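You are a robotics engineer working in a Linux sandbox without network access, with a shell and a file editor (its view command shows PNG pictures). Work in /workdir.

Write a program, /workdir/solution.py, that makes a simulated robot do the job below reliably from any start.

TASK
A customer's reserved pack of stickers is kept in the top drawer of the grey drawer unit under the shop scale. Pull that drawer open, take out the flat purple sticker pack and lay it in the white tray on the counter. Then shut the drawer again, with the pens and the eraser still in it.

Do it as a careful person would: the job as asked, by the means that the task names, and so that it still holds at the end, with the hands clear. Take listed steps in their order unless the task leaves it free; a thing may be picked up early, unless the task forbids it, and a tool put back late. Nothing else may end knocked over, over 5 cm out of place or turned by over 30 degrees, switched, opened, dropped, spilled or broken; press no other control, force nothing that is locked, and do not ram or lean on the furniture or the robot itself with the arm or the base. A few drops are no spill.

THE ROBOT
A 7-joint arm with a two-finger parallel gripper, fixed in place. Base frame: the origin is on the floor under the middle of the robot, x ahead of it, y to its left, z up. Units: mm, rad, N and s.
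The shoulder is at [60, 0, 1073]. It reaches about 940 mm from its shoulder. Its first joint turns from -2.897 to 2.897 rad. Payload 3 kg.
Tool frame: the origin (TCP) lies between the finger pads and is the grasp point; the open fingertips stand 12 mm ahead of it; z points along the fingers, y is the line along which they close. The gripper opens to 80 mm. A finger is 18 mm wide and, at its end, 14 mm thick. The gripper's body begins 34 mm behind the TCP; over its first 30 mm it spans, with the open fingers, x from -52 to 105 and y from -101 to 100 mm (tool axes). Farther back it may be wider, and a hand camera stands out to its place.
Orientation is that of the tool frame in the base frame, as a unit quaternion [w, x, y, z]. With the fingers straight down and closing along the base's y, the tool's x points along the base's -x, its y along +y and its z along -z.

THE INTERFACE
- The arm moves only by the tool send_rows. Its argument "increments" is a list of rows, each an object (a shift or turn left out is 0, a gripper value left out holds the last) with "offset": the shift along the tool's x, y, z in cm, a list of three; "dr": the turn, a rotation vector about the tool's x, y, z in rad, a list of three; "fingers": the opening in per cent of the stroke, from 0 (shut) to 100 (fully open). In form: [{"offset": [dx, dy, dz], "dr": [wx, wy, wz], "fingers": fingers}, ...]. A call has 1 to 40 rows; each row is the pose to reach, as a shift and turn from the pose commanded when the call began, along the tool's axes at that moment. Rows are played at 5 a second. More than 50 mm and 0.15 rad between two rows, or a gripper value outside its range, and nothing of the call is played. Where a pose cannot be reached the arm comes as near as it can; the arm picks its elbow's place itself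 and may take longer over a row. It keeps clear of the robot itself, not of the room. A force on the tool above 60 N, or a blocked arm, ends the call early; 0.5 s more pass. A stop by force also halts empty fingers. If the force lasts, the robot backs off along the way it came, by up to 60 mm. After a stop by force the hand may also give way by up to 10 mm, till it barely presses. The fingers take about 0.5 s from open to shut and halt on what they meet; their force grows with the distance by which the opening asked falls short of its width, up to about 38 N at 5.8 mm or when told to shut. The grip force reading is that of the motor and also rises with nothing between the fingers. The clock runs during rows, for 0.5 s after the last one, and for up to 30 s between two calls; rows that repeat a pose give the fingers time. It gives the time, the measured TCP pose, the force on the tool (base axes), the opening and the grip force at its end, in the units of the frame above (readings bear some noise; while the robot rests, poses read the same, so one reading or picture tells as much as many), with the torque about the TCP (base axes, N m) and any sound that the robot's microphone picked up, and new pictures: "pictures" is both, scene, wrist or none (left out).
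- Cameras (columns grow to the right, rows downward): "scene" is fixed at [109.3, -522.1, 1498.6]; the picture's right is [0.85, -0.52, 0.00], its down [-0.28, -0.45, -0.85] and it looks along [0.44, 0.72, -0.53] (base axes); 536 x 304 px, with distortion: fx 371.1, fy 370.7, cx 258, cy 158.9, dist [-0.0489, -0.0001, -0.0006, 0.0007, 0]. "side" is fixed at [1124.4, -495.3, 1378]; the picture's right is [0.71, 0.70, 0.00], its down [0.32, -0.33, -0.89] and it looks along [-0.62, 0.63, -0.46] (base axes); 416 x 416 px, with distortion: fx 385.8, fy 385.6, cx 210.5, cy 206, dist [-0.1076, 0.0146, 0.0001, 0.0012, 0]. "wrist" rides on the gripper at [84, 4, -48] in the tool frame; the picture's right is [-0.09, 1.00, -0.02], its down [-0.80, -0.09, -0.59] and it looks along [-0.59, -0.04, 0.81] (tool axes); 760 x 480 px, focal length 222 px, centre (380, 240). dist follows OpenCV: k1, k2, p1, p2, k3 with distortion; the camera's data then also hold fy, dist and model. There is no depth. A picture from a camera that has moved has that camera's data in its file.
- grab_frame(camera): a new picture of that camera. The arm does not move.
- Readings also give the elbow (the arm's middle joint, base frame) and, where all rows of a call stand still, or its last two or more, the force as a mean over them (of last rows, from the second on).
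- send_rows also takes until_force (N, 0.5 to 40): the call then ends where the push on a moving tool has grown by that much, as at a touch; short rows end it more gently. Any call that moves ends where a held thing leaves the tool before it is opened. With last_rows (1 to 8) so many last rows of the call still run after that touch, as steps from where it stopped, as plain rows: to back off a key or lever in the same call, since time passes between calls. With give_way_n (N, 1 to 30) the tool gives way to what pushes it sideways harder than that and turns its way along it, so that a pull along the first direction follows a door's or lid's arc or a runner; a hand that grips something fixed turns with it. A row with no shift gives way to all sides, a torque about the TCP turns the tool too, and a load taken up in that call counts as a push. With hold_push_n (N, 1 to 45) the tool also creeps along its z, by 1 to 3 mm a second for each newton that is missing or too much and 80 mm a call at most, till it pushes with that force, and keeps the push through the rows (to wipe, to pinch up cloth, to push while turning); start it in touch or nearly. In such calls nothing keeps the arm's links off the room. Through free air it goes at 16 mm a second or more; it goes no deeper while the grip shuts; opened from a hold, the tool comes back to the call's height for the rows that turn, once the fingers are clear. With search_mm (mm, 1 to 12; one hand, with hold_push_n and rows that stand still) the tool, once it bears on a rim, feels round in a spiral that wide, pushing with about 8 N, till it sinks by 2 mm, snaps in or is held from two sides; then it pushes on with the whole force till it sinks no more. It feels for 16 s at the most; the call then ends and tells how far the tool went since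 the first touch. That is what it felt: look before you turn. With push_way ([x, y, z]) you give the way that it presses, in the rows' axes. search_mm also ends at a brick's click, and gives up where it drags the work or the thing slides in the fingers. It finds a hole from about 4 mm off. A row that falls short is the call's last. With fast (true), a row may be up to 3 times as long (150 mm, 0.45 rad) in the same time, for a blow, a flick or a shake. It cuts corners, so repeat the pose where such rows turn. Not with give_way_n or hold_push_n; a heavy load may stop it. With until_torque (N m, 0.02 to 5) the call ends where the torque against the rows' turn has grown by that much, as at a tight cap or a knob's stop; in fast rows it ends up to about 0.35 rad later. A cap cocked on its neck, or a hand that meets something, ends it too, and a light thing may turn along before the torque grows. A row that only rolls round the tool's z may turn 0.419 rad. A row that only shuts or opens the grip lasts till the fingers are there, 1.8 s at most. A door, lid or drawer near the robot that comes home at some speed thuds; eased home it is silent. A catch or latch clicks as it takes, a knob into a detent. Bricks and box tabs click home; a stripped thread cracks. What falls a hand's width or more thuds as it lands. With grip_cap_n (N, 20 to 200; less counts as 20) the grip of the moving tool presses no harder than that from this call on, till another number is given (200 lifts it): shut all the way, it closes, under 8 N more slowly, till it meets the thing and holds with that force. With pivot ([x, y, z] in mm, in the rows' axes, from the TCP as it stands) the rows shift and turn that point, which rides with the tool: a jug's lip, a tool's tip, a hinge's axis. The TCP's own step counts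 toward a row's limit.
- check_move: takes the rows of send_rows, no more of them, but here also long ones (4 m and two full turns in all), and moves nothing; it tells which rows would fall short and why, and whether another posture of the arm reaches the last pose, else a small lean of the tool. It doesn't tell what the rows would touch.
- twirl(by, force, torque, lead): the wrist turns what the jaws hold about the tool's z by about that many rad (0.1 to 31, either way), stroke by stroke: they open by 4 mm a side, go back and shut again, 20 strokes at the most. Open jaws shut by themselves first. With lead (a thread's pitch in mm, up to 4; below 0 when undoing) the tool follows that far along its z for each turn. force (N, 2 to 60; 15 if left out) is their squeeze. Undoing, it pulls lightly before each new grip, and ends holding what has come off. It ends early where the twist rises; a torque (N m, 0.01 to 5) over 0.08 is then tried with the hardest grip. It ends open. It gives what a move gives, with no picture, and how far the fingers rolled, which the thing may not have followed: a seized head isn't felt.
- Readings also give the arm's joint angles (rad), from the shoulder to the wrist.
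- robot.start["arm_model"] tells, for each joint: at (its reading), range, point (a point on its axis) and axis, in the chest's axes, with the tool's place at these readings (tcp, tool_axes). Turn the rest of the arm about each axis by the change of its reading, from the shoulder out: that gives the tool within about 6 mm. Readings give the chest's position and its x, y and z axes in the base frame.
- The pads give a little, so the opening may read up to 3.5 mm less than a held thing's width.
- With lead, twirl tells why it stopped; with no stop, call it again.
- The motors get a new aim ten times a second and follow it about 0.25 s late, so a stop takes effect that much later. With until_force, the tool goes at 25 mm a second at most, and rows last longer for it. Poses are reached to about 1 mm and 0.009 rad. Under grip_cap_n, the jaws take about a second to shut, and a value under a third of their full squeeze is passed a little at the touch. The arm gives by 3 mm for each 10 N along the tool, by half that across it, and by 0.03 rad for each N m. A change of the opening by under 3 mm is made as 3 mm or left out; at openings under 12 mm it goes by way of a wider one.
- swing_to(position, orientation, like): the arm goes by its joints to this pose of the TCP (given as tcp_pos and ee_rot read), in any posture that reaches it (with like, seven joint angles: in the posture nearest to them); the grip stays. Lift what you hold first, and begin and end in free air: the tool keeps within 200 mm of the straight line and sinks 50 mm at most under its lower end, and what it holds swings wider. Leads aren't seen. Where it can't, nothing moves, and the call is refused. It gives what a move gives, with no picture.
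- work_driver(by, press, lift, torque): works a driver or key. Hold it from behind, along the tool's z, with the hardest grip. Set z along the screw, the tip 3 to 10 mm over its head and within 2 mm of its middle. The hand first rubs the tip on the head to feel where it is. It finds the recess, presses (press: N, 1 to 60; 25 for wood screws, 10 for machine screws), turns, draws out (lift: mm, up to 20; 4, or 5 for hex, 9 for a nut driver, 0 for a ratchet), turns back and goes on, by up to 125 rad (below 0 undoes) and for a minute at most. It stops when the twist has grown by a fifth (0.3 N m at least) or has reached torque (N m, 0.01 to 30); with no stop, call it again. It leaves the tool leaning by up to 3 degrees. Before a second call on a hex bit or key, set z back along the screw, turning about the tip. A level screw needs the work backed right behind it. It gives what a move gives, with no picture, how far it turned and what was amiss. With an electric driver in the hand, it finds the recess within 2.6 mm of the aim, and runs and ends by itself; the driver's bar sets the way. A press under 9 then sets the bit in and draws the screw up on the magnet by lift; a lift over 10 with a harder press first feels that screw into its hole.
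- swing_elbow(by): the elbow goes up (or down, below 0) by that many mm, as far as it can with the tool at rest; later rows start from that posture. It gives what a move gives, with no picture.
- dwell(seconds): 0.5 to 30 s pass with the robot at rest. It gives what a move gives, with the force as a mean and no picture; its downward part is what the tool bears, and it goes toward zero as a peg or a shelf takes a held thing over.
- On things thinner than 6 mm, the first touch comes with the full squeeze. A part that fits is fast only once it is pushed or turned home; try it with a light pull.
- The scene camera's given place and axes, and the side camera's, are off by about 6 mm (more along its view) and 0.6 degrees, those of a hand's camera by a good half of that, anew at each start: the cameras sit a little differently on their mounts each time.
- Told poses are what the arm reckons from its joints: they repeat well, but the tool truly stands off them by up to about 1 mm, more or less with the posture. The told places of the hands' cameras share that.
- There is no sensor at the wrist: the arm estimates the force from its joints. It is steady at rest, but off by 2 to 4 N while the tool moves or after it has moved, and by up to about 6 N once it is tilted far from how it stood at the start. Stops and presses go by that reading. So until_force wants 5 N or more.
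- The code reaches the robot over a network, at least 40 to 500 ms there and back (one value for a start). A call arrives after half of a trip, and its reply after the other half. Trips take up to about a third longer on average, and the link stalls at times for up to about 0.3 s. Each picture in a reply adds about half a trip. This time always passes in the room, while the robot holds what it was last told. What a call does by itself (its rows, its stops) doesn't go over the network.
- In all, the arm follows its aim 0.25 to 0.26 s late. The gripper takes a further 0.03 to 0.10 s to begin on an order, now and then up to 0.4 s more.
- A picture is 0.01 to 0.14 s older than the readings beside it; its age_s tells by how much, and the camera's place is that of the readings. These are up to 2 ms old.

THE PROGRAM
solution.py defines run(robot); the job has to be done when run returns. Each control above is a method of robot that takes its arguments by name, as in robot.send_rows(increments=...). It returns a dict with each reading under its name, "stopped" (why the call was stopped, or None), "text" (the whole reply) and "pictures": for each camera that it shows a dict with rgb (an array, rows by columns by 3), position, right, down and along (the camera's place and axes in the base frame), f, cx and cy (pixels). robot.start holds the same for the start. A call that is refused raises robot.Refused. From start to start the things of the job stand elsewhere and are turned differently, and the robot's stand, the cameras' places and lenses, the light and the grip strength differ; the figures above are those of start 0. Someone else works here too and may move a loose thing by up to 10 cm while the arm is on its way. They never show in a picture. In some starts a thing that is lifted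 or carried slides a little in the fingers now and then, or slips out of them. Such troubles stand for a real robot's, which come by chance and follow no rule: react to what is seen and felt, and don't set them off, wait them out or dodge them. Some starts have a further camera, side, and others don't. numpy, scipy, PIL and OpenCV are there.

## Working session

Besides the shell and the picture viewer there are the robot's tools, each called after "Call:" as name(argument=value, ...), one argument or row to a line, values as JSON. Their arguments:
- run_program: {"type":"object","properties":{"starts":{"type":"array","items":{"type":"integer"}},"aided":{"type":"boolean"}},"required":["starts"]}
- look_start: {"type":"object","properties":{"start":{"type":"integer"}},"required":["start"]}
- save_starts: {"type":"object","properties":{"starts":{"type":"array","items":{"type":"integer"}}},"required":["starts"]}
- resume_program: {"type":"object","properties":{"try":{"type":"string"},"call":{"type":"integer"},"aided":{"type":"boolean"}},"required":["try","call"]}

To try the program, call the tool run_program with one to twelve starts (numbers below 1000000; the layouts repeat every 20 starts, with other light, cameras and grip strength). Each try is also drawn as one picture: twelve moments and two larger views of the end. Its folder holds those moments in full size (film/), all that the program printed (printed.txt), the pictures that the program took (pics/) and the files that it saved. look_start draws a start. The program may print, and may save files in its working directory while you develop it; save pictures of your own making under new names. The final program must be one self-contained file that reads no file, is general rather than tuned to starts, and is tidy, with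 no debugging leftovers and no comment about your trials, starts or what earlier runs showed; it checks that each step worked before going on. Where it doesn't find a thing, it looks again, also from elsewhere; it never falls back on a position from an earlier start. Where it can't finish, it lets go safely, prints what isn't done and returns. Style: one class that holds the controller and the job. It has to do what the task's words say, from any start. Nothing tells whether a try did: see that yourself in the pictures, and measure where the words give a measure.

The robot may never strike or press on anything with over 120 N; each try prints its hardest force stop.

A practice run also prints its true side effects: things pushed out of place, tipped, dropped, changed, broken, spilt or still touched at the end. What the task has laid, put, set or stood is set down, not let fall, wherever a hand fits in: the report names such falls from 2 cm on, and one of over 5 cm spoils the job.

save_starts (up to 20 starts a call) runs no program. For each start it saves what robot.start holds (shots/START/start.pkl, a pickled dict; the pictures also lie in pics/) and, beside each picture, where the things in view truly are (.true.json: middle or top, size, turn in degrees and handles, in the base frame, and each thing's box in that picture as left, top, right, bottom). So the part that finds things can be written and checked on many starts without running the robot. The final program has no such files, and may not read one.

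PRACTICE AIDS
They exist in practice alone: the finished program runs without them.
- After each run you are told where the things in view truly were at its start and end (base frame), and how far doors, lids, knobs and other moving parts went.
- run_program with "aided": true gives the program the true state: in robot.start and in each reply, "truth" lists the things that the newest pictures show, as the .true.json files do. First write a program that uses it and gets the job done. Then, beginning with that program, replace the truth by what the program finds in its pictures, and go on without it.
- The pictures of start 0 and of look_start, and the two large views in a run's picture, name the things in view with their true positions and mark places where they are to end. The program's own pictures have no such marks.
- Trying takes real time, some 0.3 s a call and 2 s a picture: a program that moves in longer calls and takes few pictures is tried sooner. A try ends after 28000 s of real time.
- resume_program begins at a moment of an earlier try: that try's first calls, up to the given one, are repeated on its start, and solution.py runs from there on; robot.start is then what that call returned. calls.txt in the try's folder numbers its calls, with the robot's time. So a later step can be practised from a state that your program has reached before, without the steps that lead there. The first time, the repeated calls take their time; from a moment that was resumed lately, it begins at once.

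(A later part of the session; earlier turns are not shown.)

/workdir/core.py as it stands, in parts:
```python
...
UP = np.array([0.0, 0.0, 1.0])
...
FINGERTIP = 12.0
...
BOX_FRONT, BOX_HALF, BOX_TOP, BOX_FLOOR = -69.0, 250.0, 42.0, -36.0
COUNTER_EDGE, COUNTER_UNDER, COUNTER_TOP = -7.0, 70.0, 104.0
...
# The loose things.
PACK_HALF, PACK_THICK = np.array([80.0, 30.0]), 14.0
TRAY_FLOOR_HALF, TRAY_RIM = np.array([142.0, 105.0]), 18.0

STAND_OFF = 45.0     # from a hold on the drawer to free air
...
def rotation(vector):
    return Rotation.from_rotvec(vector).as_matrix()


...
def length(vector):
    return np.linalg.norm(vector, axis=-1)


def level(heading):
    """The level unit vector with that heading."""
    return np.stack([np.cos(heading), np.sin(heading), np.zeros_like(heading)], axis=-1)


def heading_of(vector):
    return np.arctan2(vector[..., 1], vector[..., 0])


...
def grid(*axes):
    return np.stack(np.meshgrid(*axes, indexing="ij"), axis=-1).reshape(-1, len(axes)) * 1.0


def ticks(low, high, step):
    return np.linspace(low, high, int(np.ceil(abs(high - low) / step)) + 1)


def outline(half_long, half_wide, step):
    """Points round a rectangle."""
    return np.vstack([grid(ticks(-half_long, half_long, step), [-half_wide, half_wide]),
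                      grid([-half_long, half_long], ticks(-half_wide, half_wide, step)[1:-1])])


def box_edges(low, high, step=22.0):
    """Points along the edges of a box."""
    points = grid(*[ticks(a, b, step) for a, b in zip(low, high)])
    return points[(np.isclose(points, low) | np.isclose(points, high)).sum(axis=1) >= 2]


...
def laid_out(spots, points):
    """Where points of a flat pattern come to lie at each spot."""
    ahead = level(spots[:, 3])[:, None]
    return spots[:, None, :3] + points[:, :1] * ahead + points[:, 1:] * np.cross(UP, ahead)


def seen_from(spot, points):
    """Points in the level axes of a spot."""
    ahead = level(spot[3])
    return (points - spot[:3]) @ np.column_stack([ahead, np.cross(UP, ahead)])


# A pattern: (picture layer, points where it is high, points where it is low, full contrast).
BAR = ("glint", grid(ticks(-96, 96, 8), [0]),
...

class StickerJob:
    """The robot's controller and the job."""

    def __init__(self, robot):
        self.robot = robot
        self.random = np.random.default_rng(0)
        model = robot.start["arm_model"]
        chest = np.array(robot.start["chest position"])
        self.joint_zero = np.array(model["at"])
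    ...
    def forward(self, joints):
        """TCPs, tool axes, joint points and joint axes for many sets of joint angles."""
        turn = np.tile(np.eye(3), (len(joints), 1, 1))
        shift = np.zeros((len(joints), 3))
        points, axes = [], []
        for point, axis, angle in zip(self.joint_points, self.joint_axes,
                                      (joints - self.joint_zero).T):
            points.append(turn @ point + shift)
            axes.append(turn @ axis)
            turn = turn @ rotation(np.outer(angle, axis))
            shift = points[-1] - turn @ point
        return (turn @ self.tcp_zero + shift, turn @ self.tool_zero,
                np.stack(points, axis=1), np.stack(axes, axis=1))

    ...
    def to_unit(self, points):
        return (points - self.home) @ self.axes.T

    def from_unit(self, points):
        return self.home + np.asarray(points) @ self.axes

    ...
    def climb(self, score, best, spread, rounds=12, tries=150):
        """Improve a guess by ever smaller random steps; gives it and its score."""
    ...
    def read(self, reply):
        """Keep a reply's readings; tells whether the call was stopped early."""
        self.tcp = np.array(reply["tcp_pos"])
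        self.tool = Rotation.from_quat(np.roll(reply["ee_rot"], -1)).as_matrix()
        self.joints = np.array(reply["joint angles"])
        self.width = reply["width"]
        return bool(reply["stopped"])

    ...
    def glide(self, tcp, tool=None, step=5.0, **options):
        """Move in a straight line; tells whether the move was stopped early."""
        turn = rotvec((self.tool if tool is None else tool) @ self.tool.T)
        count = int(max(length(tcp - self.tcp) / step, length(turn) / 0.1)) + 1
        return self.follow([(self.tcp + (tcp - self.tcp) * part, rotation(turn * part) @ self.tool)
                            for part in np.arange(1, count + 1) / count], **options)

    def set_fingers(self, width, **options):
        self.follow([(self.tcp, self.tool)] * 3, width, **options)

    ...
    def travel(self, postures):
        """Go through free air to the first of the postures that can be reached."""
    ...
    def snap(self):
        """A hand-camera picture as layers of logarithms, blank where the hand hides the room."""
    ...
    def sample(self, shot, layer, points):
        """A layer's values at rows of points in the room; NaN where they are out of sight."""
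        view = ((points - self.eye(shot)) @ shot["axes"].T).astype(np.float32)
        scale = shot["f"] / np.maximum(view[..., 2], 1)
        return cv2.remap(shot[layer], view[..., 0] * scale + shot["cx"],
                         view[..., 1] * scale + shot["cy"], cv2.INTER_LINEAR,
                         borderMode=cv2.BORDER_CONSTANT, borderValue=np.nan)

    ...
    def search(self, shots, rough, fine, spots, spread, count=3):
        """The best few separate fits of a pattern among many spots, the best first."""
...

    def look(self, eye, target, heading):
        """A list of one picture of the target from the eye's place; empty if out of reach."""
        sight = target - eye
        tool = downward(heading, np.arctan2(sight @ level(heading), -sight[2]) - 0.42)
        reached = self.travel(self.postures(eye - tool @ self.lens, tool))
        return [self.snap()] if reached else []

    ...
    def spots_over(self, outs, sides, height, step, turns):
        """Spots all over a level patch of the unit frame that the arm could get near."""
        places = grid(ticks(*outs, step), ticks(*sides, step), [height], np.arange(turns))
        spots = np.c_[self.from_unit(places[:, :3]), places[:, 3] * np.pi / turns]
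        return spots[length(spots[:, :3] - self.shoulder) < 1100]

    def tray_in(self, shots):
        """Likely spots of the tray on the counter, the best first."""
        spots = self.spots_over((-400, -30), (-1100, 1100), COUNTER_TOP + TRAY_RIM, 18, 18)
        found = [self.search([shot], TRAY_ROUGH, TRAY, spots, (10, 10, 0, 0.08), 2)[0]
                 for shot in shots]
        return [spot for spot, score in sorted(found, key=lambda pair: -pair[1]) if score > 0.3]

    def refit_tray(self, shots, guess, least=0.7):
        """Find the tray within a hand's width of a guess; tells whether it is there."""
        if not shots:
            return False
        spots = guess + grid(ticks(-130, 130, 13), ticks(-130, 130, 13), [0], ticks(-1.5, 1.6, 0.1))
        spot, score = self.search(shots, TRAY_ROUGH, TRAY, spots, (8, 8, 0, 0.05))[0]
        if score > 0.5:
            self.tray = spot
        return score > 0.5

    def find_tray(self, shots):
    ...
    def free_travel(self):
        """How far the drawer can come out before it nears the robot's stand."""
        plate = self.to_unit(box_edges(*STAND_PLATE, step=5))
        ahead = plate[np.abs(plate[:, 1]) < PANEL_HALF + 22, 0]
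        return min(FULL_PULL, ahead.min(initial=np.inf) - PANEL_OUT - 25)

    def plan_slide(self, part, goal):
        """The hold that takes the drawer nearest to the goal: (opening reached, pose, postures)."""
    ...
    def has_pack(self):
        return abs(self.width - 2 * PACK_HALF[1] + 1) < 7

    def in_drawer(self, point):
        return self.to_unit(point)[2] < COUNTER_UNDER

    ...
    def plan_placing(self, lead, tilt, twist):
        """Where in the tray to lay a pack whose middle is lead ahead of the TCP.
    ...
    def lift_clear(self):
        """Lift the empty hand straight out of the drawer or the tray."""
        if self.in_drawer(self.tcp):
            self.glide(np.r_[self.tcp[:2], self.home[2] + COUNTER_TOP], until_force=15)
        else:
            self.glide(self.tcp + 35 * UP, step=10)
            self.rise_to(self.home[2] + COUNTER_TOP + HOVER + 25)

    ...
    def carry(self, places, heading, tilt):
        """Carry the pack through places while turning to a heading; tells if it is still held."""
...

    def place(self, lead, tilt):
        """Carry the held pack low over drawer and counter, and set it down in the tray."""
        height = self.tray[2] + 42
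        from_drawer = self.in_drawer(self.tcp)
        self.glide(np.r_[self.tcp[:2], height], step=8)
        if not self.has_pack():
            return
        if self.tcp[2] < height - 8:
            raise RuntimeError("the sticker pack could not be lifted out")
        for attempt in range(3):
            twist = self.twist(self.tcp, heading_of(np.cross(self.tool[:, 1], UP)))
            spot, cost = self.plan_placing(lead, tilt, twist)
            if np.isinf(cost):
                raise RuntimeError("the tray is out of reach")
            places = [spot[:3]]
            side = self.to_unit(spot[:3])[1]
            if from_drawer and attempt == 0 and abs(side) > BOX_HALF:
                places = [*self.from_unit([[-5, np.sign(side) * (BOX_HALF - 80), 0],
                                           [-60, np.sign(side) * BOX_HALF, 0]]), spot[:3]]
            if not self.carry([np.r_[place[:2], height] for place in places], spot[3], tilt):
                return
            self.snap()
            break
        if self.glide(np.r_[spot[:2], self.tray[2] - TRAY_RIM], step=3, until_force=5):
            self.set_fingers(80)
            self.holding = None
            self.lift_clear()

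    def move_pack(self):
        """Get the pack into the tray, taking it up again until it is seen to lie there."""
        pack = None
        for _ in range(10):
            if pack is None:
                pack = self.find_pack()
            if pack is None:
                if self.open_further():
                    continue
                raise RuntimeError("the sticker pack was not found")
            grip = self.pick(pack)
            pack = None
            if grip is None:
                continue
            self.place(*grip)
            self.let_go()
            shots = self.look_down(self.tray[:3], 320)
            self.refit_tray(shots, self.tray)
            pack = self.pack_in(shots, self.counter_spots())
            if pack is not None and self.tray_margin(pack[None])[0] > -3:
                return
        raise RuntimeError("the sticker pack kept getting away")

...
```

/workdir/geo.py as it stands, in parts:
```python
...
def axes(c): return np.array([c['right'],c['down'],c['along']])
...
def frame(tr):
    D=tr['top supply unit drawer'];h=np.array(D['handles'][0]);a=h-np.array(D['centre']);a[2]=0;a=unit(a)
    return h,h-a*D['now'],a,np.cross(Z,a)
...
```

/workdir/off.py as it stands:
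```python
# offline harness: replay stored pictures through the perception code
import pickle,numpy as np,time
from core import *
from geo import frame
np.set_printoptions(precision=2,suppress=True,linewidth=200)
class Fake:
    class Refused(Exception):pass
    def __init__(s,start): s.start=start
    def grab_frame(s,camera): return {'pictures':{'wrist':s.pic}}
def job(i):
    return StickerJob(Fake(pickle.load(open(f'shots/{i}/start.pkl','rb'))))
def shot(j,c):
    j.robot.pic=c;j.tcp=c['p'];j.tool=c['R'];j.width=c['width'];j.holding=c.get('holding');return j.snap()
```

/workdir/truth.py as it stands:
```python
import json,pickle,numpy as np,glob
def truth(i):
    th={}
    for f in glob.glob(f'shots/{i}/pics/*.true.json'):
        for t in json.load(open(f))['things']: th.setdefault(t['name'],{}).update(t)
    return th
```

View /workdir/v/t0.png

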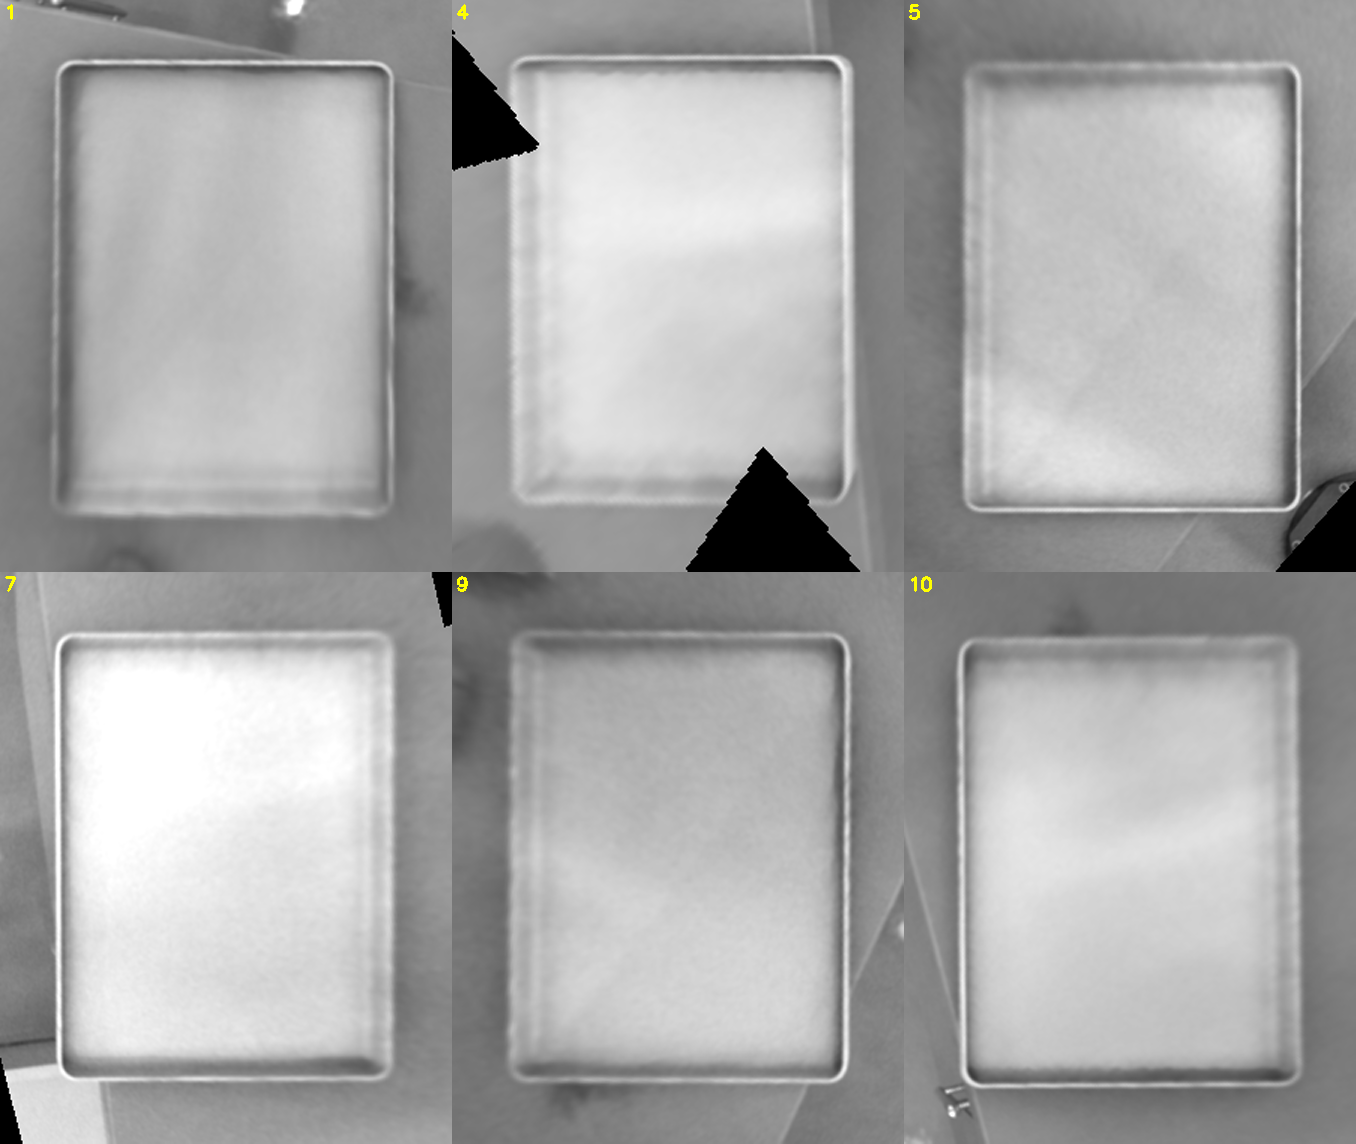

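```bash
cd /workdir && cat > t3.py <<'E'
from off import *
import core
TR=("light", np.vstack([outline(122, 85, 60), outline(60, 30, 120)]), outline(168, 130, 70), 0.25)
def rings(hl,hw,ds,step): return np.vstack([outline(hl+d,hw+d,step) for d in ds])
cands={'A':("light", rings(148.5,111,(0,-1,-24,-34,-60),16), rings(148.5,111,(6,9,14,22),16), 0.25),
 'B':("light", rings(148.5,111,(0,-20,-28,-40),16), rings(148.5,111,(5,8,12,20),16), 0.3),}
for i in(1,4,5,7,9,10):
    j=job(i);S={c['tag']:c for c in pickle.load(open(f'runs/004_start{i}/shots.pkl','rb'))}
    sh={k:shot(j,S[k]) for k in S}
    T=S['t0']['truth']['weighing tray'];h,h0,a,s=frame(S['s0']['truth'])
    j.home=h0;j.axes=np.array([a,s,UP]);c=np.array(T['centre'])
    spots = j.spots_over((-400, -30), (-1100, 1100), COUNTER_TOP + TRAY_RIM, 18, 18)
    for k in('s0','s1','s2','t0'):
        o=''
        for n,P in cands.items():
            f=j.search([sh[k]],TR,P,spots,(10,10,0,0.08),3)
            o+=' | '+n+' '+' '.join('%.2f(%3.0f,%3.0f)'%(sc,length(sp[:2]-c[:2]),(np.degrees(sp[3])-T['yaw']+90)%180-90) for sp,sc in f)
        print(i,k,o)
E
python t3.py
```

```text
1 s0  | A 0.76(  3, -0) 0.76(  3, -0) 0.43(722,-14) | B 0.77(  2, -0) 0.77(  2, -0) 0.44(724,-15)
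1 s1  | A 0.44(688, 79) 0.44(719,-12) 0.31(273,-11) | B 0.47(689, 79) 0.45(723,-11) 0.27(278,-14)
1 s2  | A 0.40(729,-11) 0.38(599, 35) 0.29(775,-57) | B 0.38(730,-10) 0.36(604, 34) 0.28(775,-58)
1 t0  | A 0.72(  1, -0) 0.57(614,-56) 0.44( 49,  0) | B 0.80(  2, -0) 0.60(612,-56) 0.45( 67, -0)
4 s0  | A 0.73( 11,  1) 0.50( 39,-89) 0.40(304,  7) | B 0.76( 11,  1) 0.47( 38, 90) 0.43(317,  6)
4 s1  | A 0.59(283,  5) 0.59(286,  7) 0.31(877, 40) | B 0.60(286,  6) 0.60(286,  6) 0.28(859, 40)
4 s2  | A 0.53(  7, -0) 0.47( 53, 89) 0.38(786, 29) | B 0.55(  5,  0) 0.49( 58,-90) 0.34(776, 31)
4 t0  | A 0.80(  4,  0) 0.74(  8, -0) 0.52( 53,-90) | B 0.82(  5,  0) 0.76( 11,  0) 0.52( 54,-90)
5 s0  | A 0.84(  4, -0) 0.84(  4, -0) 0.84(  4, -0) | B 0.85(  5, -0) 0.85(  5, -0) 0.85(  5, -0)
5 s1  | A 0.51(681,-38) 0.32(306, 52) 0.17(547, 53) | B 0.46(688,-39) 0.27(307, 51) 0.15(520, 52)
5 s2  | A 0.55(453,-38) 0.55(439,-38) 0.33(429,-38) | B 0.51(424,-39) 0.49(451,-38) 0.20(426,-37)
5 t0  | A 0.66( 15,  0) 0.57( 24, -0) 0.45(649,-69) | B 0.79(  3, -0) 0.69(  7, -0) 0.38(653,-69)
7 s0  | A 0.42(  7,  2) 0.40(585, 38) 0.37(288,-83) | B 0.42( 18,  0) 0.37(586, 38) 0.32(284,-84)
7 s1  | A 0.80(  6,  0) 0.49(  8, 15) 0.47( 48, 90) | B 0.79(  4,  0) 0.54( 12, 14) 0.46( 49, 90)
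7 s2  | A 0.78(  2,  0) 0.71( 20, -1) 0.45( 45, 89) | B 0.81(  3,  0) 0.76( 19, -1) 0.41( 45, 89)
7 t0  | A 0.80(  2,  0) 0.69( 18,  0) 0.36(259, 89) | B 0.82(  2, -0) 0.82(  2,  0) 0.34(259,-89)
9 s0  | A 0.79(  2, -0) 0.79(  2, -0) 0.44( 48, 89) | B 0.81(  2, -0) 0.81(  3, -0) 0.44( 53, 89)
9 s1  | A 0.77(  2, -0) 0.69( 19, -1) 0.55(653, 64) | B 0.78(  2, -0) 0.73( 17, -0) 0.54(655, 63)
9 s2  | A 0.42(  8, -0) 0.35(555,-68) 0.34( 49, 88) | B 0.43( 19,  1) 0.35( 53, 90) 0.33(541,-68)
9 t0  | A 0.77(  3, -0) 0.77(  3, -0) 0.47(569,-68) | B 0.81(  2, -0) 0.81(  2, -0) 0.45(569,-68)
10 s0  | A 0.85(  7,  0) 0.48( 55, 89) 0.45( 48,-89) | B 0.85(  7,  0) 0.46( 55, 90) 0.42( 48,-89)
10 s1  | A 0.81( 10,  0) 0.64( 54,-90) 0.58( 40, 90) | B 0.82( 11,  0) 0.63( 53, 90) 0.51( 41,-90)
10 s2  | A 0.36(667, 15) 0.33(703,-75) 0.27(387,-24) | B 0.32(667, 15) 0.31(703,-75) 0.24(387,-24)
10 t0  | A 0.86(  4,  0) 0.73( 17,  0) 0.52(415, 16) | B 0.88(  4,  0) 0.79( 11,  0) 0.50(416, 15)
```

```bash
cd /workdir && cat > t3.py <<'E'
from off import *
import core
def rings(half, offsets, step):
    out=[]
    for d in offsets:
        u,v=[ticks(8-h,h-8,step) for h in half]
        grown=np.asarray(half)+d
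        out+= [grid(u*min(1,grown[0]/half[0]),[-grown[1],grown[1]]), grid([-grown[0],grown[0]],v*min(1,grown[1]/half[1]))]
    return np.vstack(out)
def match(self, shots, pattern, spots, least=0.7):
    layer, high, low, contrast = pattern
    scores = np.zeros(len(spots))
    for first in range(0, len(spots), 8000):
        part = slice(first, first + 8000)
        points = laid_out(spots[part], np.vstack([high, low]))
        for shot in shots:
            step = np.subtract(*np.hsplit(self.sample(shot, layer, points),2))/contrast
            scores[part] += np.nansum(step.clip(-1,1),axis=1)/np.maximum(np.isfinite(step).sum(axis=1),least*len(high))
    return scores / len(shots)
StickerJob.match=match
H=(148.5,111)
TR=("light", rings(H,(-28,-60),60), rings(H,(20,24),60), 0.25)
cands={'A':("light", rings(H,(0,-20,-28,-45),16), rings(H,(6,8,12,20),16), 0.25),
 'B':("light", rings(H,(0,-1,-22,-40),16), rings(H,(5,7,10,18),16), 0.2),}
if __name__=='__main__':
  for i in(1,4,5,7,9,10):
    j=job(i);S={c['tag']:c for c in pickle.load(open(f'runs/004_start{i}/shots.pkl','rb'))}
    sh={k:shot(j,S[k]) for k in S}
    T=S['t0']['truth']['weighing tray'];h,h0,a,s=frame(S['s0']['truth'])
    j.home=h0;j.axes=np.array([a,s,UP]);c=np.array(T['centre'])
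    spots = j.spots_over((-400, -30), (-1100, 1100), COUNTER_TOP + TRAY_RIM, 18, 18)
    for k in('s0','s1','s2','t0'):
        o=''
        for n,P in cands.items():
            f=j.search([sh[k]],TR,P,spots,(10,10,0,0.08),3)
            o+=' | '+n+' '+' '.join('%.2f(%3.0f,%3.0f)'%(sc,length(sp[:2]-c[:2]),(np.degrees(sp[3])-T['yaw']+90)%180-90) for sp,sc in f)
        print(i,k,o)
E
time python t3.py
```

```text
1 s0  | A 0.94(  3, -0) 0.94(  2, -0) 0.91(  3,  0) | B 0.92(  3, -0) 0.92(  3, -0) 0.60( 37,-11)
1 s1  | A 0.59(689, 79) 0.58(721,-12) 0.45(747,-57) | B 0.57(687, 80) 0.56(720,-11) 0.40(747,-57)
1 s2  | A 0.46(728, -9) 0.43(703, 80) 0.35(808, 35) | B 0.46(727,-10) 0.42(696, 80) 0.33(808, 36)
1 t0  | A 0.99(  2, -0) 0.99(  2, -0) 0.84(608,-56) | B 0.96(  2, -0) 0.96(  2, -0) 0.81(608,-56)
4 s0  | A 0.92( 13,  0) 0.92( 13, -0) 0.54( 35,-78) | B 0.91( 12,  1) 0.91( 12,  1) 0.51( 39,-90)
4 s1  | A 0.68( 35,  9) 0.65(287,  3) 0.53(743,  6) | B 0.66( 37,  5) 0.60(286,  7) 0.53(743,  6)
4 s2  | A 0.69( 14, -0) 0.62( 57, 90) 0.48(794, 18) | B 0.68(  7,  0) 0.63( 58, 90) 0.42(794, 18)
4 t0  | A 0.91( 12, -0) 0.91( 12, -0) 0.61( 43, 89) | B 0.99(  5,  0) 0.89( 11, -0) 0.59( 43, 89)
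5 s0  | A 0.99(  5, -0) 0.99(  5, -0) 0.53( 29,-38) | B 0.99(  5, -0) 0.99(  5, -0) 0.49( 28,-39)
5 s1  | A 0.59(684,-39) 0.51(721, 52) 0.37(710, -9) | B 0.59(682,-39) 0.53(720, 52) 0.34(715,-12)
5 s2  | A 0.57(411,-38) 0.45(488,-67) 0.33(808, 50) | B 0.59(426,-39) 0.45(491,-68) 0.31(805, 48)
5 t0  | A 1.00(  3,  0) 0.91( 13, -1) 0.55( 96,  0) | B 1.00(  3,  0) 1.00(  3,  0) 0.53( 99, -0)
7 s0  | A 0.55(  4,  2) 0.54(559, 39) 0.34(586,-70) | B 0.55(  3,  2) 0.55(553, 39) 0.33(584,-71)
7 s1  | A 0.94(  3,  0) 0.94(  3,  0) 0.60(564,  7) | B 0.92(  3,  0) 0.92(  3,  0) 0.53(563,  7)
7 s2  | A 0.99(  3,  0) 0.99(  4,  0) 0.99(  4,  0) | B 0.99(  4, -0) 0.99(  4,  0) 0.99(  4, -0)
7 t0  | A 0.97(  1, -0) 0.63( 13,-20) 0.59( 53, 90) | B 0.97(  1,  0) 0.57( 56,-90) 0.46( 39,-28)
9 s0  | A 0.98(  3, -0) 0.57( 54, 89) 0.55( 45,-22) | B 0.98(  3, -0) 0.55( 54, 89) 0.50( 45,-22)
9 s1  | A 0.96(  3,  0) 0.96(  3,  0) 0.65(655, 65) | B 0.97(  3,  0) 0.97(  3, -0) 0.64(654, 64)
9 s2  | A 0.54(  5,  0) 0.52( 44,-90) 0.34(672,-85) | B 0.54(  6,  1) 0.50( 46,-89) 0.31(671,-86)
9 t0  | A 1.00(  2, -0) 1.00(  2, -0) 0.71(570,-68) | B 1.00(  2, -1) 0.82( 11, -0) 0.72(570,-69)
10 s0  | A 0.97(  8,  0) 0.97(  8,  0) 0.61( 48,-88) | B 0.97(  7,  0) 0.57( 44, 15) 0.51( 45,-89)
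10 s1  | A 0.98( 13,  1) 0.98( 12,  0) 0.68( 49, 90) | B 0.99( 11,  0) 0.70( 33, -1) 0.66( 49, 90)
10 s2  | A 0.54(310, 73) 0.41(301,-84) 0.40(382,-26) | B 0.55(309, 73) 0.39(403,-20) 0.36(298,-85)
10 t0  | A 1.00(  4,  0) 0.92( 11, -0) 0.54( 46, 90) | B 1.00(  3,  1) 1.00(  3,  1) 0.52( 45, 90)
real	0m12.267s
user	0m12.357s
sys	0m0.380s
```

```bash
cd /workdir && python - <<'E'
s=open('core.py').read()
a=s.index('def outline(');b=s.index('def box_edges')
s=s[:a]+'''def rings(half, offsets, step):
    """Points along the sides of a rectangle, once for each offset outward."""
    long, wide = [ticks(8 - size, size - 8, step) for size in half]
    points = []
    for a, b in np.add.outer(offsets, half):
        points += [grid(long * min(1, a / half[0]), [-b, b]), grid([-a, a], wide * min(1, b / half[1]))]
    return np.vstack(points)


'''+s[b:]
a=s.index('# A pattern:');b=s.index('class StickerJob')
s=s[:a]+'''# A pattern: (picture layer, points where it is high, their partners where it is low, contrast).
BAR = ("glint", grid(np.r_[-96:0:8, 8:97:8], [0]), grid(np.r_[-104:-140:-3, 137:101:-3], [0]), 0.7)
PACK_ROUGH = ("purple", rings(PRINT_HALF, [-12], 24), rings(PRINT_HALF, [16], 24), 0.1)
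PACK = ("purple", rings(PRINT_HALF, [-2.5, -4.5, -7.5, -12], 8),
        rings(PRINT_HALF, [2.5, 4.5, 7.5, 12], 8), 0.12)
TRAY_ROUGH = ("light", rings(RIM_HALF, [-28, -60], 60), rings(RIM_HALF, [20, 24], 60), 0.25)
TRAY = ("light", rings(RIM_HALF, [0, -1, -22, -40], 16), rings(RIM_HALF, [5, 7, 10, 18], 16), 0.2)


'''+s[b:]
s=s.replace('''PACK_HALF, PACK_THICK = np.array([80.0, 30.0]), 14.0
TRAY_FLOOR_HALF, TRAY_RIM = np.array([142.0, 105.0]), 18.0
''','''PACK_HALF, PRINT_HALF, PACK_THICK = np.array([80.0, 30.0]), np.array([75.5, 25.5]), 14.0
TRAY_FLOOR_HALF, RIM_HALF, TRAY_RIM = np.array([142.0, 105.0]), np.array([148.5, 111.0]), 18.0
''')
a=s.index('    def match(');b=s.index('    def look(self')
s=s[:a]+'''    def match(self, shots, pattern, spots, least=0.7):
        """How well a pattern fits at each spot, up to 1; least is the share to be in sight."""
        layer, high, low, contrast = pattern
        scores = []
        for first in range(0, len(spots), 8000):
            points = laid_out(spots[first:first + 8000], np.vstack([high, low]))
            steps = np.hstack([np.subtract(*np.hsplit(self.sample(shot, layer, points), 2))
                               for shot in shots])
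            count = np.maximum(np.isfinite(steps).sum(axis=1), least * steps.shape[1])
            scores.append(np.nansum(np.clip(steps / contrast, -1, 1), axis=1) / count)
        return np.concatenate(scores)

    def search(self, shots, rough, fine, spots, spread, count=3, least=0.7):
        """The best few separate fits of a pattern among many spots, with scores, the best first."""
        scores = self.match(shots, rough, spots, least)
        found = []
        for _ in range(count):
            spot = spots[scores.argmax()]
            scores[length(spots[:, :3] - spot[:3]) < 40] = -1
            found.append(self.climb(lambda near: self.match(shots, fine, near, least), spot, spread))
        return sorted(found, key=lambda pair: -pair[1])

'''+s[b:]
s=s.replace('''key=lambda pair: -pair[1]) if score > 0.3]''','''key=lambda pair: -pair[1]) if score > 0.45]''')
s=s.replace('''        spot, score = self.search(shots, TRAY_ROUGH, TRAY, spots, (8, 8, 0, 0.05))[0]
        if score > 0.5:
            self.tray = spot
        return score > 0.5
''','''        spot, score = self.search(shots, TRAY_ROUGH, TRAY, spots, (8, 8, 0, 0.05), least=least)[0]
        if score > 0.75:
            self.tray = spot
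        return score > 0.75
''')
open('core.py','w').write(s)
E
python t1.py
```

```text
1 lens [-0.1  -1.63  0.44] [0.21 0.26 1.31]
  handle [-3.08  2.73 -1.67] 0.30287641906801316 [0.8] (array([94.53, 94.53]), array([0.71, 0.65])) 88.80000000000004 0.2s
  tray [array([2., 1.]), array([ 680., -110.])] True [ 2.13  0.61 14.33] -0.16425385754625665 [0.86] 0.6s
  pack [0.14 0.28] 2.1172097918812085 [0.68] 0.1s
  pack [1.19 1.27] 1.7988250125186767 [0.77] 0.1s
  open True 0.0
4 lens [-7.79 -1.47  2.66] [0.11 0.19 0.17]
  handle [ 7.89 -0.    7.96] -0.12507237815979316 [0.97] (array([76.61, 76.61]), array([0.84, 0.82])) 83.9 0.2s
  tray [array([ -8., -21.]), array([ -2., -21.]), array([-26., -37.])] True [-6.23 -9.31 22.96] 0.4052183268817231 [0.87] 0.7s
  pack [3.02 3.06] 1.2627010972354356 [0.74] 0.1s
  pack [2.24 0.91] 1.4514764204083122 [0.78] 0.1s
  open True 3.0
5 lens [ 0.69 -0.69 -1.96] [0.13 0.27 0.69]
  handle [ 6.24 -6.4   9.61] 0.22456785969191717 [0.69] (array([52.71, 52.71]), array([0.6 , 0.55])) 54.79999999999997 0.2sTraceback (most recent call last):
  File "/workdir/t1.py", line 13, in <module>
    print('  tray',[(x[:2]-c[:2]).round() for x in g],j.refit_tray([sh['t0']],g[0]),j.tray[:3]-c,(np.degrees(j.tray[3])-T['yaw']+90)%180-90,j.match([sh['t0']],TRAY,j.tray[None]),'%.1fs'%(time.time()-t))
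                                                                                    ~~~~~~^^^^
TypeError: 'NoneType' object is not subscriptable
```

```bash
cd /workdir && python - <<'E'
s=open('core.py').read()
s=s.replace("TRAY_ROUGH, TRAY, spots, (10, 10, 0, 0.08), 2)","TRAY_ROUGH, TRAY, spots, (10, 10, 5, 0.08), 2)")
s=s.replace("(8, 8, 0, 0.05), least=least)[0]","(8, 8, 5, 0.05), least=least)[0]")
s=s.replace('''        if score > 0.75:
            self.tray = spot
''','''        if score > 0.75:
            self.tray = np.r_[spot[:2], self.home[2] + COUNTER_TOP + TRAY_RIM, spot[3]]
''')
open('core.py','w').write(s)
E
python t1.py
```

```text
1 lens [-0.1  -1.63  0.44] [0.21 0.26 1.31]
  handle [-3.08  2.73 -1.67] 0.30287641906801316 [0.8] (array([94.53, 94.53]), array([0.71, 0.65])) 88.80000000000004 0.2s
  tray [array([ 3., -6.]), array([713., -77.]), array([790., -48.])] True [ 1.26 -0.17 14.33] -0.319526580338362 [0.8] 0.7s
  pack [0.14 0.28] 2.1172097918812085 [0.68] 0.1s
  pack [1.19 1.27] 1.7988250125186767 [0.77] 0.1s
  open True 0.0
4 lens [-7.79 -1.47  2.66] [0.11 0.19 0.17]
  handle [ 7.89 -0.    7.96] -0.12507237815979316 [0.97] (array([76.61, 76.61]), array([0.84, 0.82])) 83.9 0.2s
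  tray [array([  1., -11.]), array([ -8., -29.]), array([ -0., -15.])] True [ 0.59 -4.99 22.96] 0.18443450434517672 [0.56] 0.7s
  pack [3.02 3.06] 1.2627010972354356 [0.74] 0.1s
  pack [2.24 0.91] 1.4514764204083122 [0.78] 0.2s
  open True 3.0
5 lens [ 0.69 -0.69 -1.96] [0.13 0.27 0.69]
  handle [ 6.24 -6.4   9.61] 0.22456785969191717 [0.69] (array([52.71, 52.71]), array([0.6 , 0.55])) 54.79999999999997 0.2s
  tray [array([ 1., -6.]), array([676., -21.]), array([433., -56.])] True [ 0.94 -2.51 24.61] -0.000595015046599201 [0.65] 0.7s
  pack [3.98 1.77] 2.2112054083556814 [0.7] 0.1s
  pack [4.09 1.5 ] 1.992696234398636 [0.74] 0.2s
  open True 4.0
7 lens [ 1.39 -3.93 -3.57] [0.07 0.2  0.17]
  handle [ 12.98 -14.54  21.32] -0.08237160395879684 [0.69] (array([-1.06,  1.92]), array([0.62, 0.58])) 0.0 0.2s
  tray [array([-4.,  2.]), array([-4., -1.]), array([ 126., -520.])] True [-0.56  0.74 37.32] 0.051483119904389696 [0.38] 0.8s
  pack [-0.59 -0.03] 2.577224506259654 [0.73] 0.2s
  pack [-2.22  0.82] 1.808821807286904 [0.77] 0.1s
  open True 2.0
9 lens [ 2.97  0.35 -4.83] [0.06 0.18 0.14]
  handle [ 0.64  1.02 -1.58] 0.20997237891455464 [0.82] (array([1.92, 1.92]), array([0.75, 0.65])) 0.0 0.2s
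  tray [array([-2., -4.]), array([-1., -5.]), array([ -2., -10.])] True [ 0.02 -1.27 14.42] -0.3354729913366725 [0.99] 0.8s
  pack [ 2.08 -1.21] 2.6592854592033746 [0.72] 0.1s
  pack [-0.63  1.53] 2.3391685908404725 [0.73] 0.1s
  open True 2.0
10 lens [-0.92 -0.9   4.06] [0.23 0.68 0.29]
  handle [16.8  -2.8  26.44] 0.0171100064314721 [0.9] (array([40.76, 34.78]), array([0.7 , 0.66])) 39.800000000000026 0.2s
  tray [array([  1., -10.]), array([ -1., -37.]), array([283.,  32.])] True [ 6.23 14.68 42.44] 0.33992771848312486 [0.39] 0.7s
```

```bash
cd /workdir && python - <<'E'
s=open('core.py').read()
a=s.index('    def place(self, lead, tilt):');b=s.index('    def move_pack(self):')
s=s[:a]+'''    def track_tray(self):
        """Find a shifted tray from low over it, rolling the hand to see past the held pack."""
        tcp, tool = self.tcp, self.tool
        rolls = np.clip([-0.8, 0.8, 0.0], self.joint_low[6] + 0.1 - self.joints[6],
                        self.joint_high[6] - 0.1 - self.joints[6])
        shots = []
        for roll in rolls:
            self.glide(tcp + 25 * UP, rotation(roll * tool[:, 2]) @ tool)
            shots.append(self.snap())
        self.glide(tcp, tool)
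        return self.refit_tray(shots, self.tray, least=0.2)

    def place(self, lead, tilt):
        """Carry the held pack low over drawer and counter, and set it down in the tray."""
        height = self.tray[2] + 42
        floor = self.tray[2] - TRAY_RIM + FINGERTIP
        for attempt in range(4):
            from_drawer = self.in_drawer(self.tcp)
            self.glide(np.r_[self.tcp[:2], height], step=8)
            if not self.has_pack():
                return
            if self.tcp[2] < height - 8:
                raise RuntimeError("the sticker pack could not be lifted")
            twist = self.twist(self.tcp, heading_of(np.cross(self.tool[:, 1], UP)))
            spot, cost = self.plan_placing(lead, tilt, twist)
            if np.isinf(cost):
                raise RuntimeError("the tray is out of reach")
            places = [spot[:3]]
            side = self.to_unit(spot[:3])[1]
            if from_drawer and abs(side) > BOX_HALF:
                places[:0] = self.from_unit([[-5, np.sign(side) * (BOX_HALF - 80), 0],
                                             [-60, np.sign(side) * BOX_HALF, 0]])
            if not self.carry([np.r_[place[:2], height] for place in places], spot[3], tilt):
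                return
            in_place = self.match([self.snap()], TRAY, self.tray[None], least=0.08)[0] > 0.55
            if not in_place and attempt < 2 and self.track_tray():
                continue
            self.glide(np.r_[spot[:2], floor - 10], step=3, until_force=5)
            if self.tcp[2] < floor + 12:
                self.set_fingers(80)
                self.holding = None
                self.lift_clear()
                return
            self.glide(np.r_[self.tcp[:2], height], step=8)
            self.track_tray()
        raise RuntimeError("something is in the way in the tray")

'''+s[b:]
open('core.py','w').write(s)
E
cat > dev.py <<'E'


# ---------------- development logging (not part of the final program)
import pickle as _pickle, time as _time, traceback as _tb
np.set_printoptions(precision=2, suppress=True, linewidth=220)
_LOG = []
_SHOTS = []
def _log(*a): _LOG.append(" ".join(str(x) for x in a))
def _short(x):
    if isinstance(x, np.ndarray): return str(x) if x.size <= 9 and x.ndim == 1 else "arr%s" % (x.shape,)
    if isinstance(x, dict): return "shot"
    if isinstance(x, (list, tuple)): return "[" + ",".join(_short(y) for y in x[:4]) + "]"
    if isinstance(x, (float, np.floating)): return "%.2f" % x
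    return str(x)[:40]
class _Proxy:
    def __init__(s, r):
        s.r = r; s.start = r.start; s.Refused = r.Refused; s.n = 0; s.truth = {}; s.depth = 0; s.keep(r.start); s.stack = []
    def keep(s, rep):
        for t in rep.get("truth") or []: s.truth.setdefault(t["name"], {}).update(t)
    def __getattr__(s, name):
        f = getattr(s.r, name)
        def g(**k):
            s.n += 1
            o = {a: b for a, b in k.items() if a not in ("increments", "position", "orientation", "like", "camera")}
            try: rep = f(**k)
            except s.Refused as e:
                _log("  " * s.depth + "#%d" % s.n, name, "REFUSED", str(e)[:300]); raise
            s.keep(rep)
            if "tcp_pos" in rep:
                j = s.job; p = np.array(rep["tcp_pos"]); q = np.array(rep["joint angles"])
                snd = [l for l in rep["text"].split("\n") if "sound" in l.lower() or "heard" in l.lower()]
                _log("  " * s.depth + "#%d" % s.n, name, len(k.get("increments", [])) or "", o or "", "t=%.0f" % rep["clock"],
                     "u" if j.home is not None else "b", (j.to_unit(p) if j.home is not None else p).round(1), "w", rep["width"], "F", rep["wrist_force"], "q", q,
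                     "dq %.2f" % np.abs(q - k["like"]).max() if "like" in k else "", "STOP " + str(rep["stopped"])[:200] if rep["stopped"] else "", *snd)
            return rep
        return g
def _wrap(name):
    f = getattr(StickerJob, name)
    def g(self, *a, **k):
        r = self.robot; at = len(_LOG); _log("  " * r.depth + name + "(" + ",".join(_short(x) for x in a) + ")"); r.depth += 1; r.stack.append(name); t = _time.process_time()
        try: res = f(self, *a, **k)
        finally: r.depth -= 1; r.stack.pop()
        txt = " -> " + _short(res) + " (%.1fs)" % (_time.process_time() - t) + _check(self, name, res)
        if len(_LOG) == at + 1: _LOG[at] += txt
        else: _log("  " * r.depth + name + txt)
        return res
    setattr(StickerJob, name, g)
def _check(j, name, res):
    T = j.robot.truth; o = ""
    if name in ("update_opening", "place_unit", "slide_drawer", "shift_drawer"): o += " opening %.1f" % j.opening
    try:
        if name in ("place_unit", "update_opening"):
            D = T["top supply unit drawer"]; h = np.array(D["handles"][0]); a = (h - D["centre"]) * (1, 1, 0); a /= length(a)
            o += " TRUE now %.1f home %s yaw %.1f" % (D["now"], j.to_unit(h - a * D["now"]).round(1), np.degrees(j.axes[1] @ a))
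        if name == "pack_in" and res is not None:
            P = T["sticker pack"]; o += " ERR %s dz %.0f yaw %.1f u%s" % (seen_from(np.r_[P["centre"], np.radians(P["yaw"] + 90)], res[:3]).round(1), res[2] - P["centre"][2], (np.degrees(res[3]) - P["yaw"] + 90) % 360 - 180, j.to_unit(res[:3]).round())
        if name == "refit_tray" and res:
            P = T["weighing tray"]; o += " ERR %s yaw %.1f" % ((j.tray[:2] - P["top"][:2]).round(1), (np.degrees(j.tray[3]) - P["yaw"] + 90) % 180 - 90)
    except KeyError: pass
    return o
for _n in ("look look_down top_handle place_unit find_unit update_opening tray_in refit_tray find_tray pack_in find_pack plan_slide take_hold shift_drawer let_go "
           "recheck_drawer slide_drawer push_home open_further shut_drawer plan_grasp nudge pick carry place track_tray route search").split():
    if hasattr(StickerJob, _n): _wrap(_n)
_snap = StickerJob.snap
def _snap2(self):
    import copy
    s = _snap(self); r = self.robot
    c = {k: s[k] for k in ("position", "right", "down", "along", "f", "cx", "cy")}
    c.update(png=cv2.imencode(".png", s["rgb"])[1], p=self.tcp, R=self.tool, width=self.width, holding=self.holding, truth=copy.deepcopy(r.truth), tag="/".join(r.stack), n=r.n, q=self.joints,
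             state=copy.deepcopy({k: getattr(self, k) for k in ("home", "axes", "opening", "tray", "lens")}))
    _SHOTS.append(c)
    _log("  " * r.depth + "#%d snap %d" % (r.n, len(_SHOTS) - 1), "lens", self.lens, "tray %.2f" % self.match([s], TRAY, self.tray[None], least=0.08)[0] if self.holding == "pack" else "")
    return s
StickerJob.snap = _snap2
def run(robot):
    r = _Proxy(robot); j = r.job = StickerJob(r)
    try:
        HOOK(j)
        j.run()
    except Exception:
        _log(_tb.format_exc()); print(_tb.format_exc()[-700:])
    open("log.txt", "w").write("\n".join(_LOG) + "\n")
    _pickle.dump((robot.start, _SHOTS), open("shots.pkl", "wb"))
def HOOK(j): pass
E
cat > mk.sh <<'E'
#!/bin/sh
cat core.py dev.py $1 > solution.py
E
chmod +x mk.sh; ./mk.sh
cat > fake.py <<'E'
# kinematic fake robot with true perception, to shake out planner bugs
import pickle,sys,time,numpy as np
from core import *
import core
from truth import truth
from geo import frame
np.set_printoptions(precision=2,suppress=True,linewidth=200)
class Fake:
    class Refused(Exception):pass
    def __init__(s,start): s.start=start;s.n=0;s.worst=[999,999]
    def rep(s,q,stopped=None):
        j=s.j;t,R,_,_=j.forward(q[None]);s.n+=1
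        return {'tcp_pos':t[0],'ee_rot':np.roll(Rotation.from_matrix(R[0]).as_quat(),1),'joint angles':q,'width':s.j.width,'stopped':stopped}
    def swing_to(s,position,orientation,like): return s.rep(np.array(like))
for i in range(20):
    r=Fake(pickle.load(open(f'shots/{i}/start.pkl','rb')));j=r.j=StickerJob(r);j.snap=lambda:'s'
    T=truth(i);h,h0,a,s=frame(T);t=time.time()
    first = heading_of(j.tcp - j.shoulder);sense = -1 if first > 0 else 1;o=''
    for number, turn in enumerate((0, 0.5, 1.0, 1.5)):
        bearing = first + sense * turn
        eye = j.shoulder + level(bearing) * 330 + UP * (150 if number % 2 else 280)
        o+=str(len(j.look(eye, eye + level(bearing) * 300 - UP * 480, bearing)))
    j.home=h0;j.axes=np.array([a,s,UP]);j.opening=(h-h0)@a;o+=' '
    away = -np.sign(j.to_unit(j.shoulder)[1])
    for out, aside, up in ((100, 0, 330), (170, 40, 240), (220, 20, 150), (140, 90, 300),(200, -70, 200), (190, 130, 170)):
        eye = j.from_unit([j.opening + out, away * aside, up])
        o+=str(len(j.look(eye, h - 40 * UP, heading_of(-j.axes[0]))))
    t1=time.time();g=j.free_travel();reach,pose,post=j.plan_slide('handle',g);t2=time.time()
    ok=j.travel(post)
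    print(i,o,'%.1fs'%(t1-t),'free %.0f reach %.0f'%(g,reach),j.to_unit(pose[0])[1].round(),post[0],'%.1fs'%(t2-t1),ok,r.n,'%.1fs'%(time.time()-t2))
E
python fake.py
```

```text
0 1111 111111 0.3s free 445 reach 445 -0.0 [-0.12  0.75 -0.03  1.95  2.08  1.1  -1.16] 1.0s True 14 1.1s
1 1111 111111 0.2s free 445 reach 445 -0.0 [ 0.53  0.8   0.04  1.88  1.99  1.08 -1.15] 1.0s True 14 1.0s
2 1111 111111 0.2s free 445 reach 445 -0.0 [-1.01  0.83  0.03  1.81  1.9   1.11 -1.1 ] 1.1s True 13 1.0s
3 1111 111111 0.2s free 445 reach 445 52.0 [ 0.3   0.76 -0.04  1.92  2.51  0.96 -1.27] 0.9s True 14 1.0s
4 1111 111111 0.2s free 445 reach 445 52.0 [ 0.18  0.59 -0.01  2.31  2.6   1.12 -1.44] 0.8s True 11 0.0s
5 1111 111011 0.2s free 445 reach 445 0.0 [ 0.25  0.97 -0.    1.55  1.63  1.24 -0.93] 1.1s True 13 0.9s
6 1111 111111 0.2s free 445 reach 445 52.0 [ 0.44  0.7   0.01  2.04  2.68  0.97 -1.4 ] 0.8s True 12 0.0s
7 1111 111111 0.2s free 445 reach 445 0.0 [-0.88  0.66  0.01  2.13  2.19  1.1  -1.28] 1.1s True 14 0.9s
8 1111 111111 0.2s free 394 reach 394 52.0 [ 0.42  0.61 -0.    2.27  2.65  1.09 -1.44] 0.7s True 11 0.0s
9 1111 111111 0.2s free 303 reach 303 52.0 [-0.18  0.53  0.01  2.41  2.19  1.21 -1.4 ] 0.8s True 11 0.0s
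10 1111 111111 0.2s free 363 reach 363 52.0 [-0.08  0.54  0.34  2.47  2.53  1.11 -1.63] 0.7s True 11 0.0s
11 1111 111111 0.2s free 445 reach 445 52.0 [ 0.16  0.7  -0.05  2.03  2.47  1.01 -1.29] 0.8s True 12 0.0s
12 1111 111111 0.2s free 445 reach 445 0.0 [ 0.4   0.79  0.02  1.91  1.94  1.13 -1.16] 1.1s True 15 0.9s
13 1111 111111 0.2s free 432 reach 432 -0.0 [ 0.73  0.65 -0.01  2.14  2.26  1.09 -1.28] 0.8s True 12 0.0s
14 1111 111111 0.2s free 445 reach 445 0.0 [-0.35  0.83  0.04  1.82  1.98  1.07 -1.12] 0.9s True 14 1.0s
15 1111 111111 0.5s free 390 reach 390 -0.0 [ 0.88  0.72  0.01  1.99  2.25  1.03 -1.23] 0.9s True 16 0.9s
16 1111 111111 0.2s free 445 reach 445 0.0 [ 0.33  0.66 -0.    2.16  1.78  1.25 -1.25] 1.1s True 12 0.0s
17 1111 111111 0.2s free 445 reach 445 -0.0 [ 0.69  0.79 -0.01  1.89  2.14  1.06 -1.17] 0.9s True 14 0.9s
18 1111 111111 0.2s free 445 reach 445 0.0 [ 0.5   0.8   0.04  1.88  1.98  1.08 -1.15] 1.0s True 14 0.9s
19 1111 011011 0.2s free 445 reach 445 0.0 [ 0.6   0.95  0.02  1.57  1.91  1.03 -0.97] 1.1s True 14 0.9s
```

Call:
run_program(
  starts=[0],
  aided=true,
)

```text
start 0: the program ran to its end; ended at 203 s after 86 calls; force stops 0; side effects: none; picture: runs/006_start0/film.png
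truly, at the start (base frame, mm): top supply unit drawer middle [929.0, 223.0, 782.0], slid to 94.7 (shut 0.0, open 475.0); sticker pack middle [874.0, 176.0, 771.0], turned -97.0 degrees; weighing tray top [628.0, 549.0, 906.0], turned 119.0 degrees
truly, at the end (base frame, mm): top supply unit drawer middle [997.0, 288.0, 782.0], slid to 0.0 (shut 0.0, open 475.0); sticker pack middle [618.0, 545.0, 914.0], turned 29.0 degrees; weighing tray top [628.0, 549.0, 906.0], turned 119.0 degrees; shop scale tare button middle [1049.0, 143.0, 968.0], slid to -0.0 (shut 0.0, open 2.0)
truly, parts that move: top supply unit drawer slides from 0 (shut) to 475 (open) mm: 94.7 at the start, 0 to 450 on the way, 0 at the end; shop scale tare button slides from 0 (shut) to 2 (open) mm: -0 at the start, -0 to -0 on the way, -0 at the end; second supply unit drawer slides from 0 (shut) to 475 (open) mm: 0 at the start, 0 to 0 on the way, 0 at the end; third supply unit drawer slides from 0 (shut) to 475 (open) mm: 0 at the start, 0 to 0 on the way, 0 at the end
```

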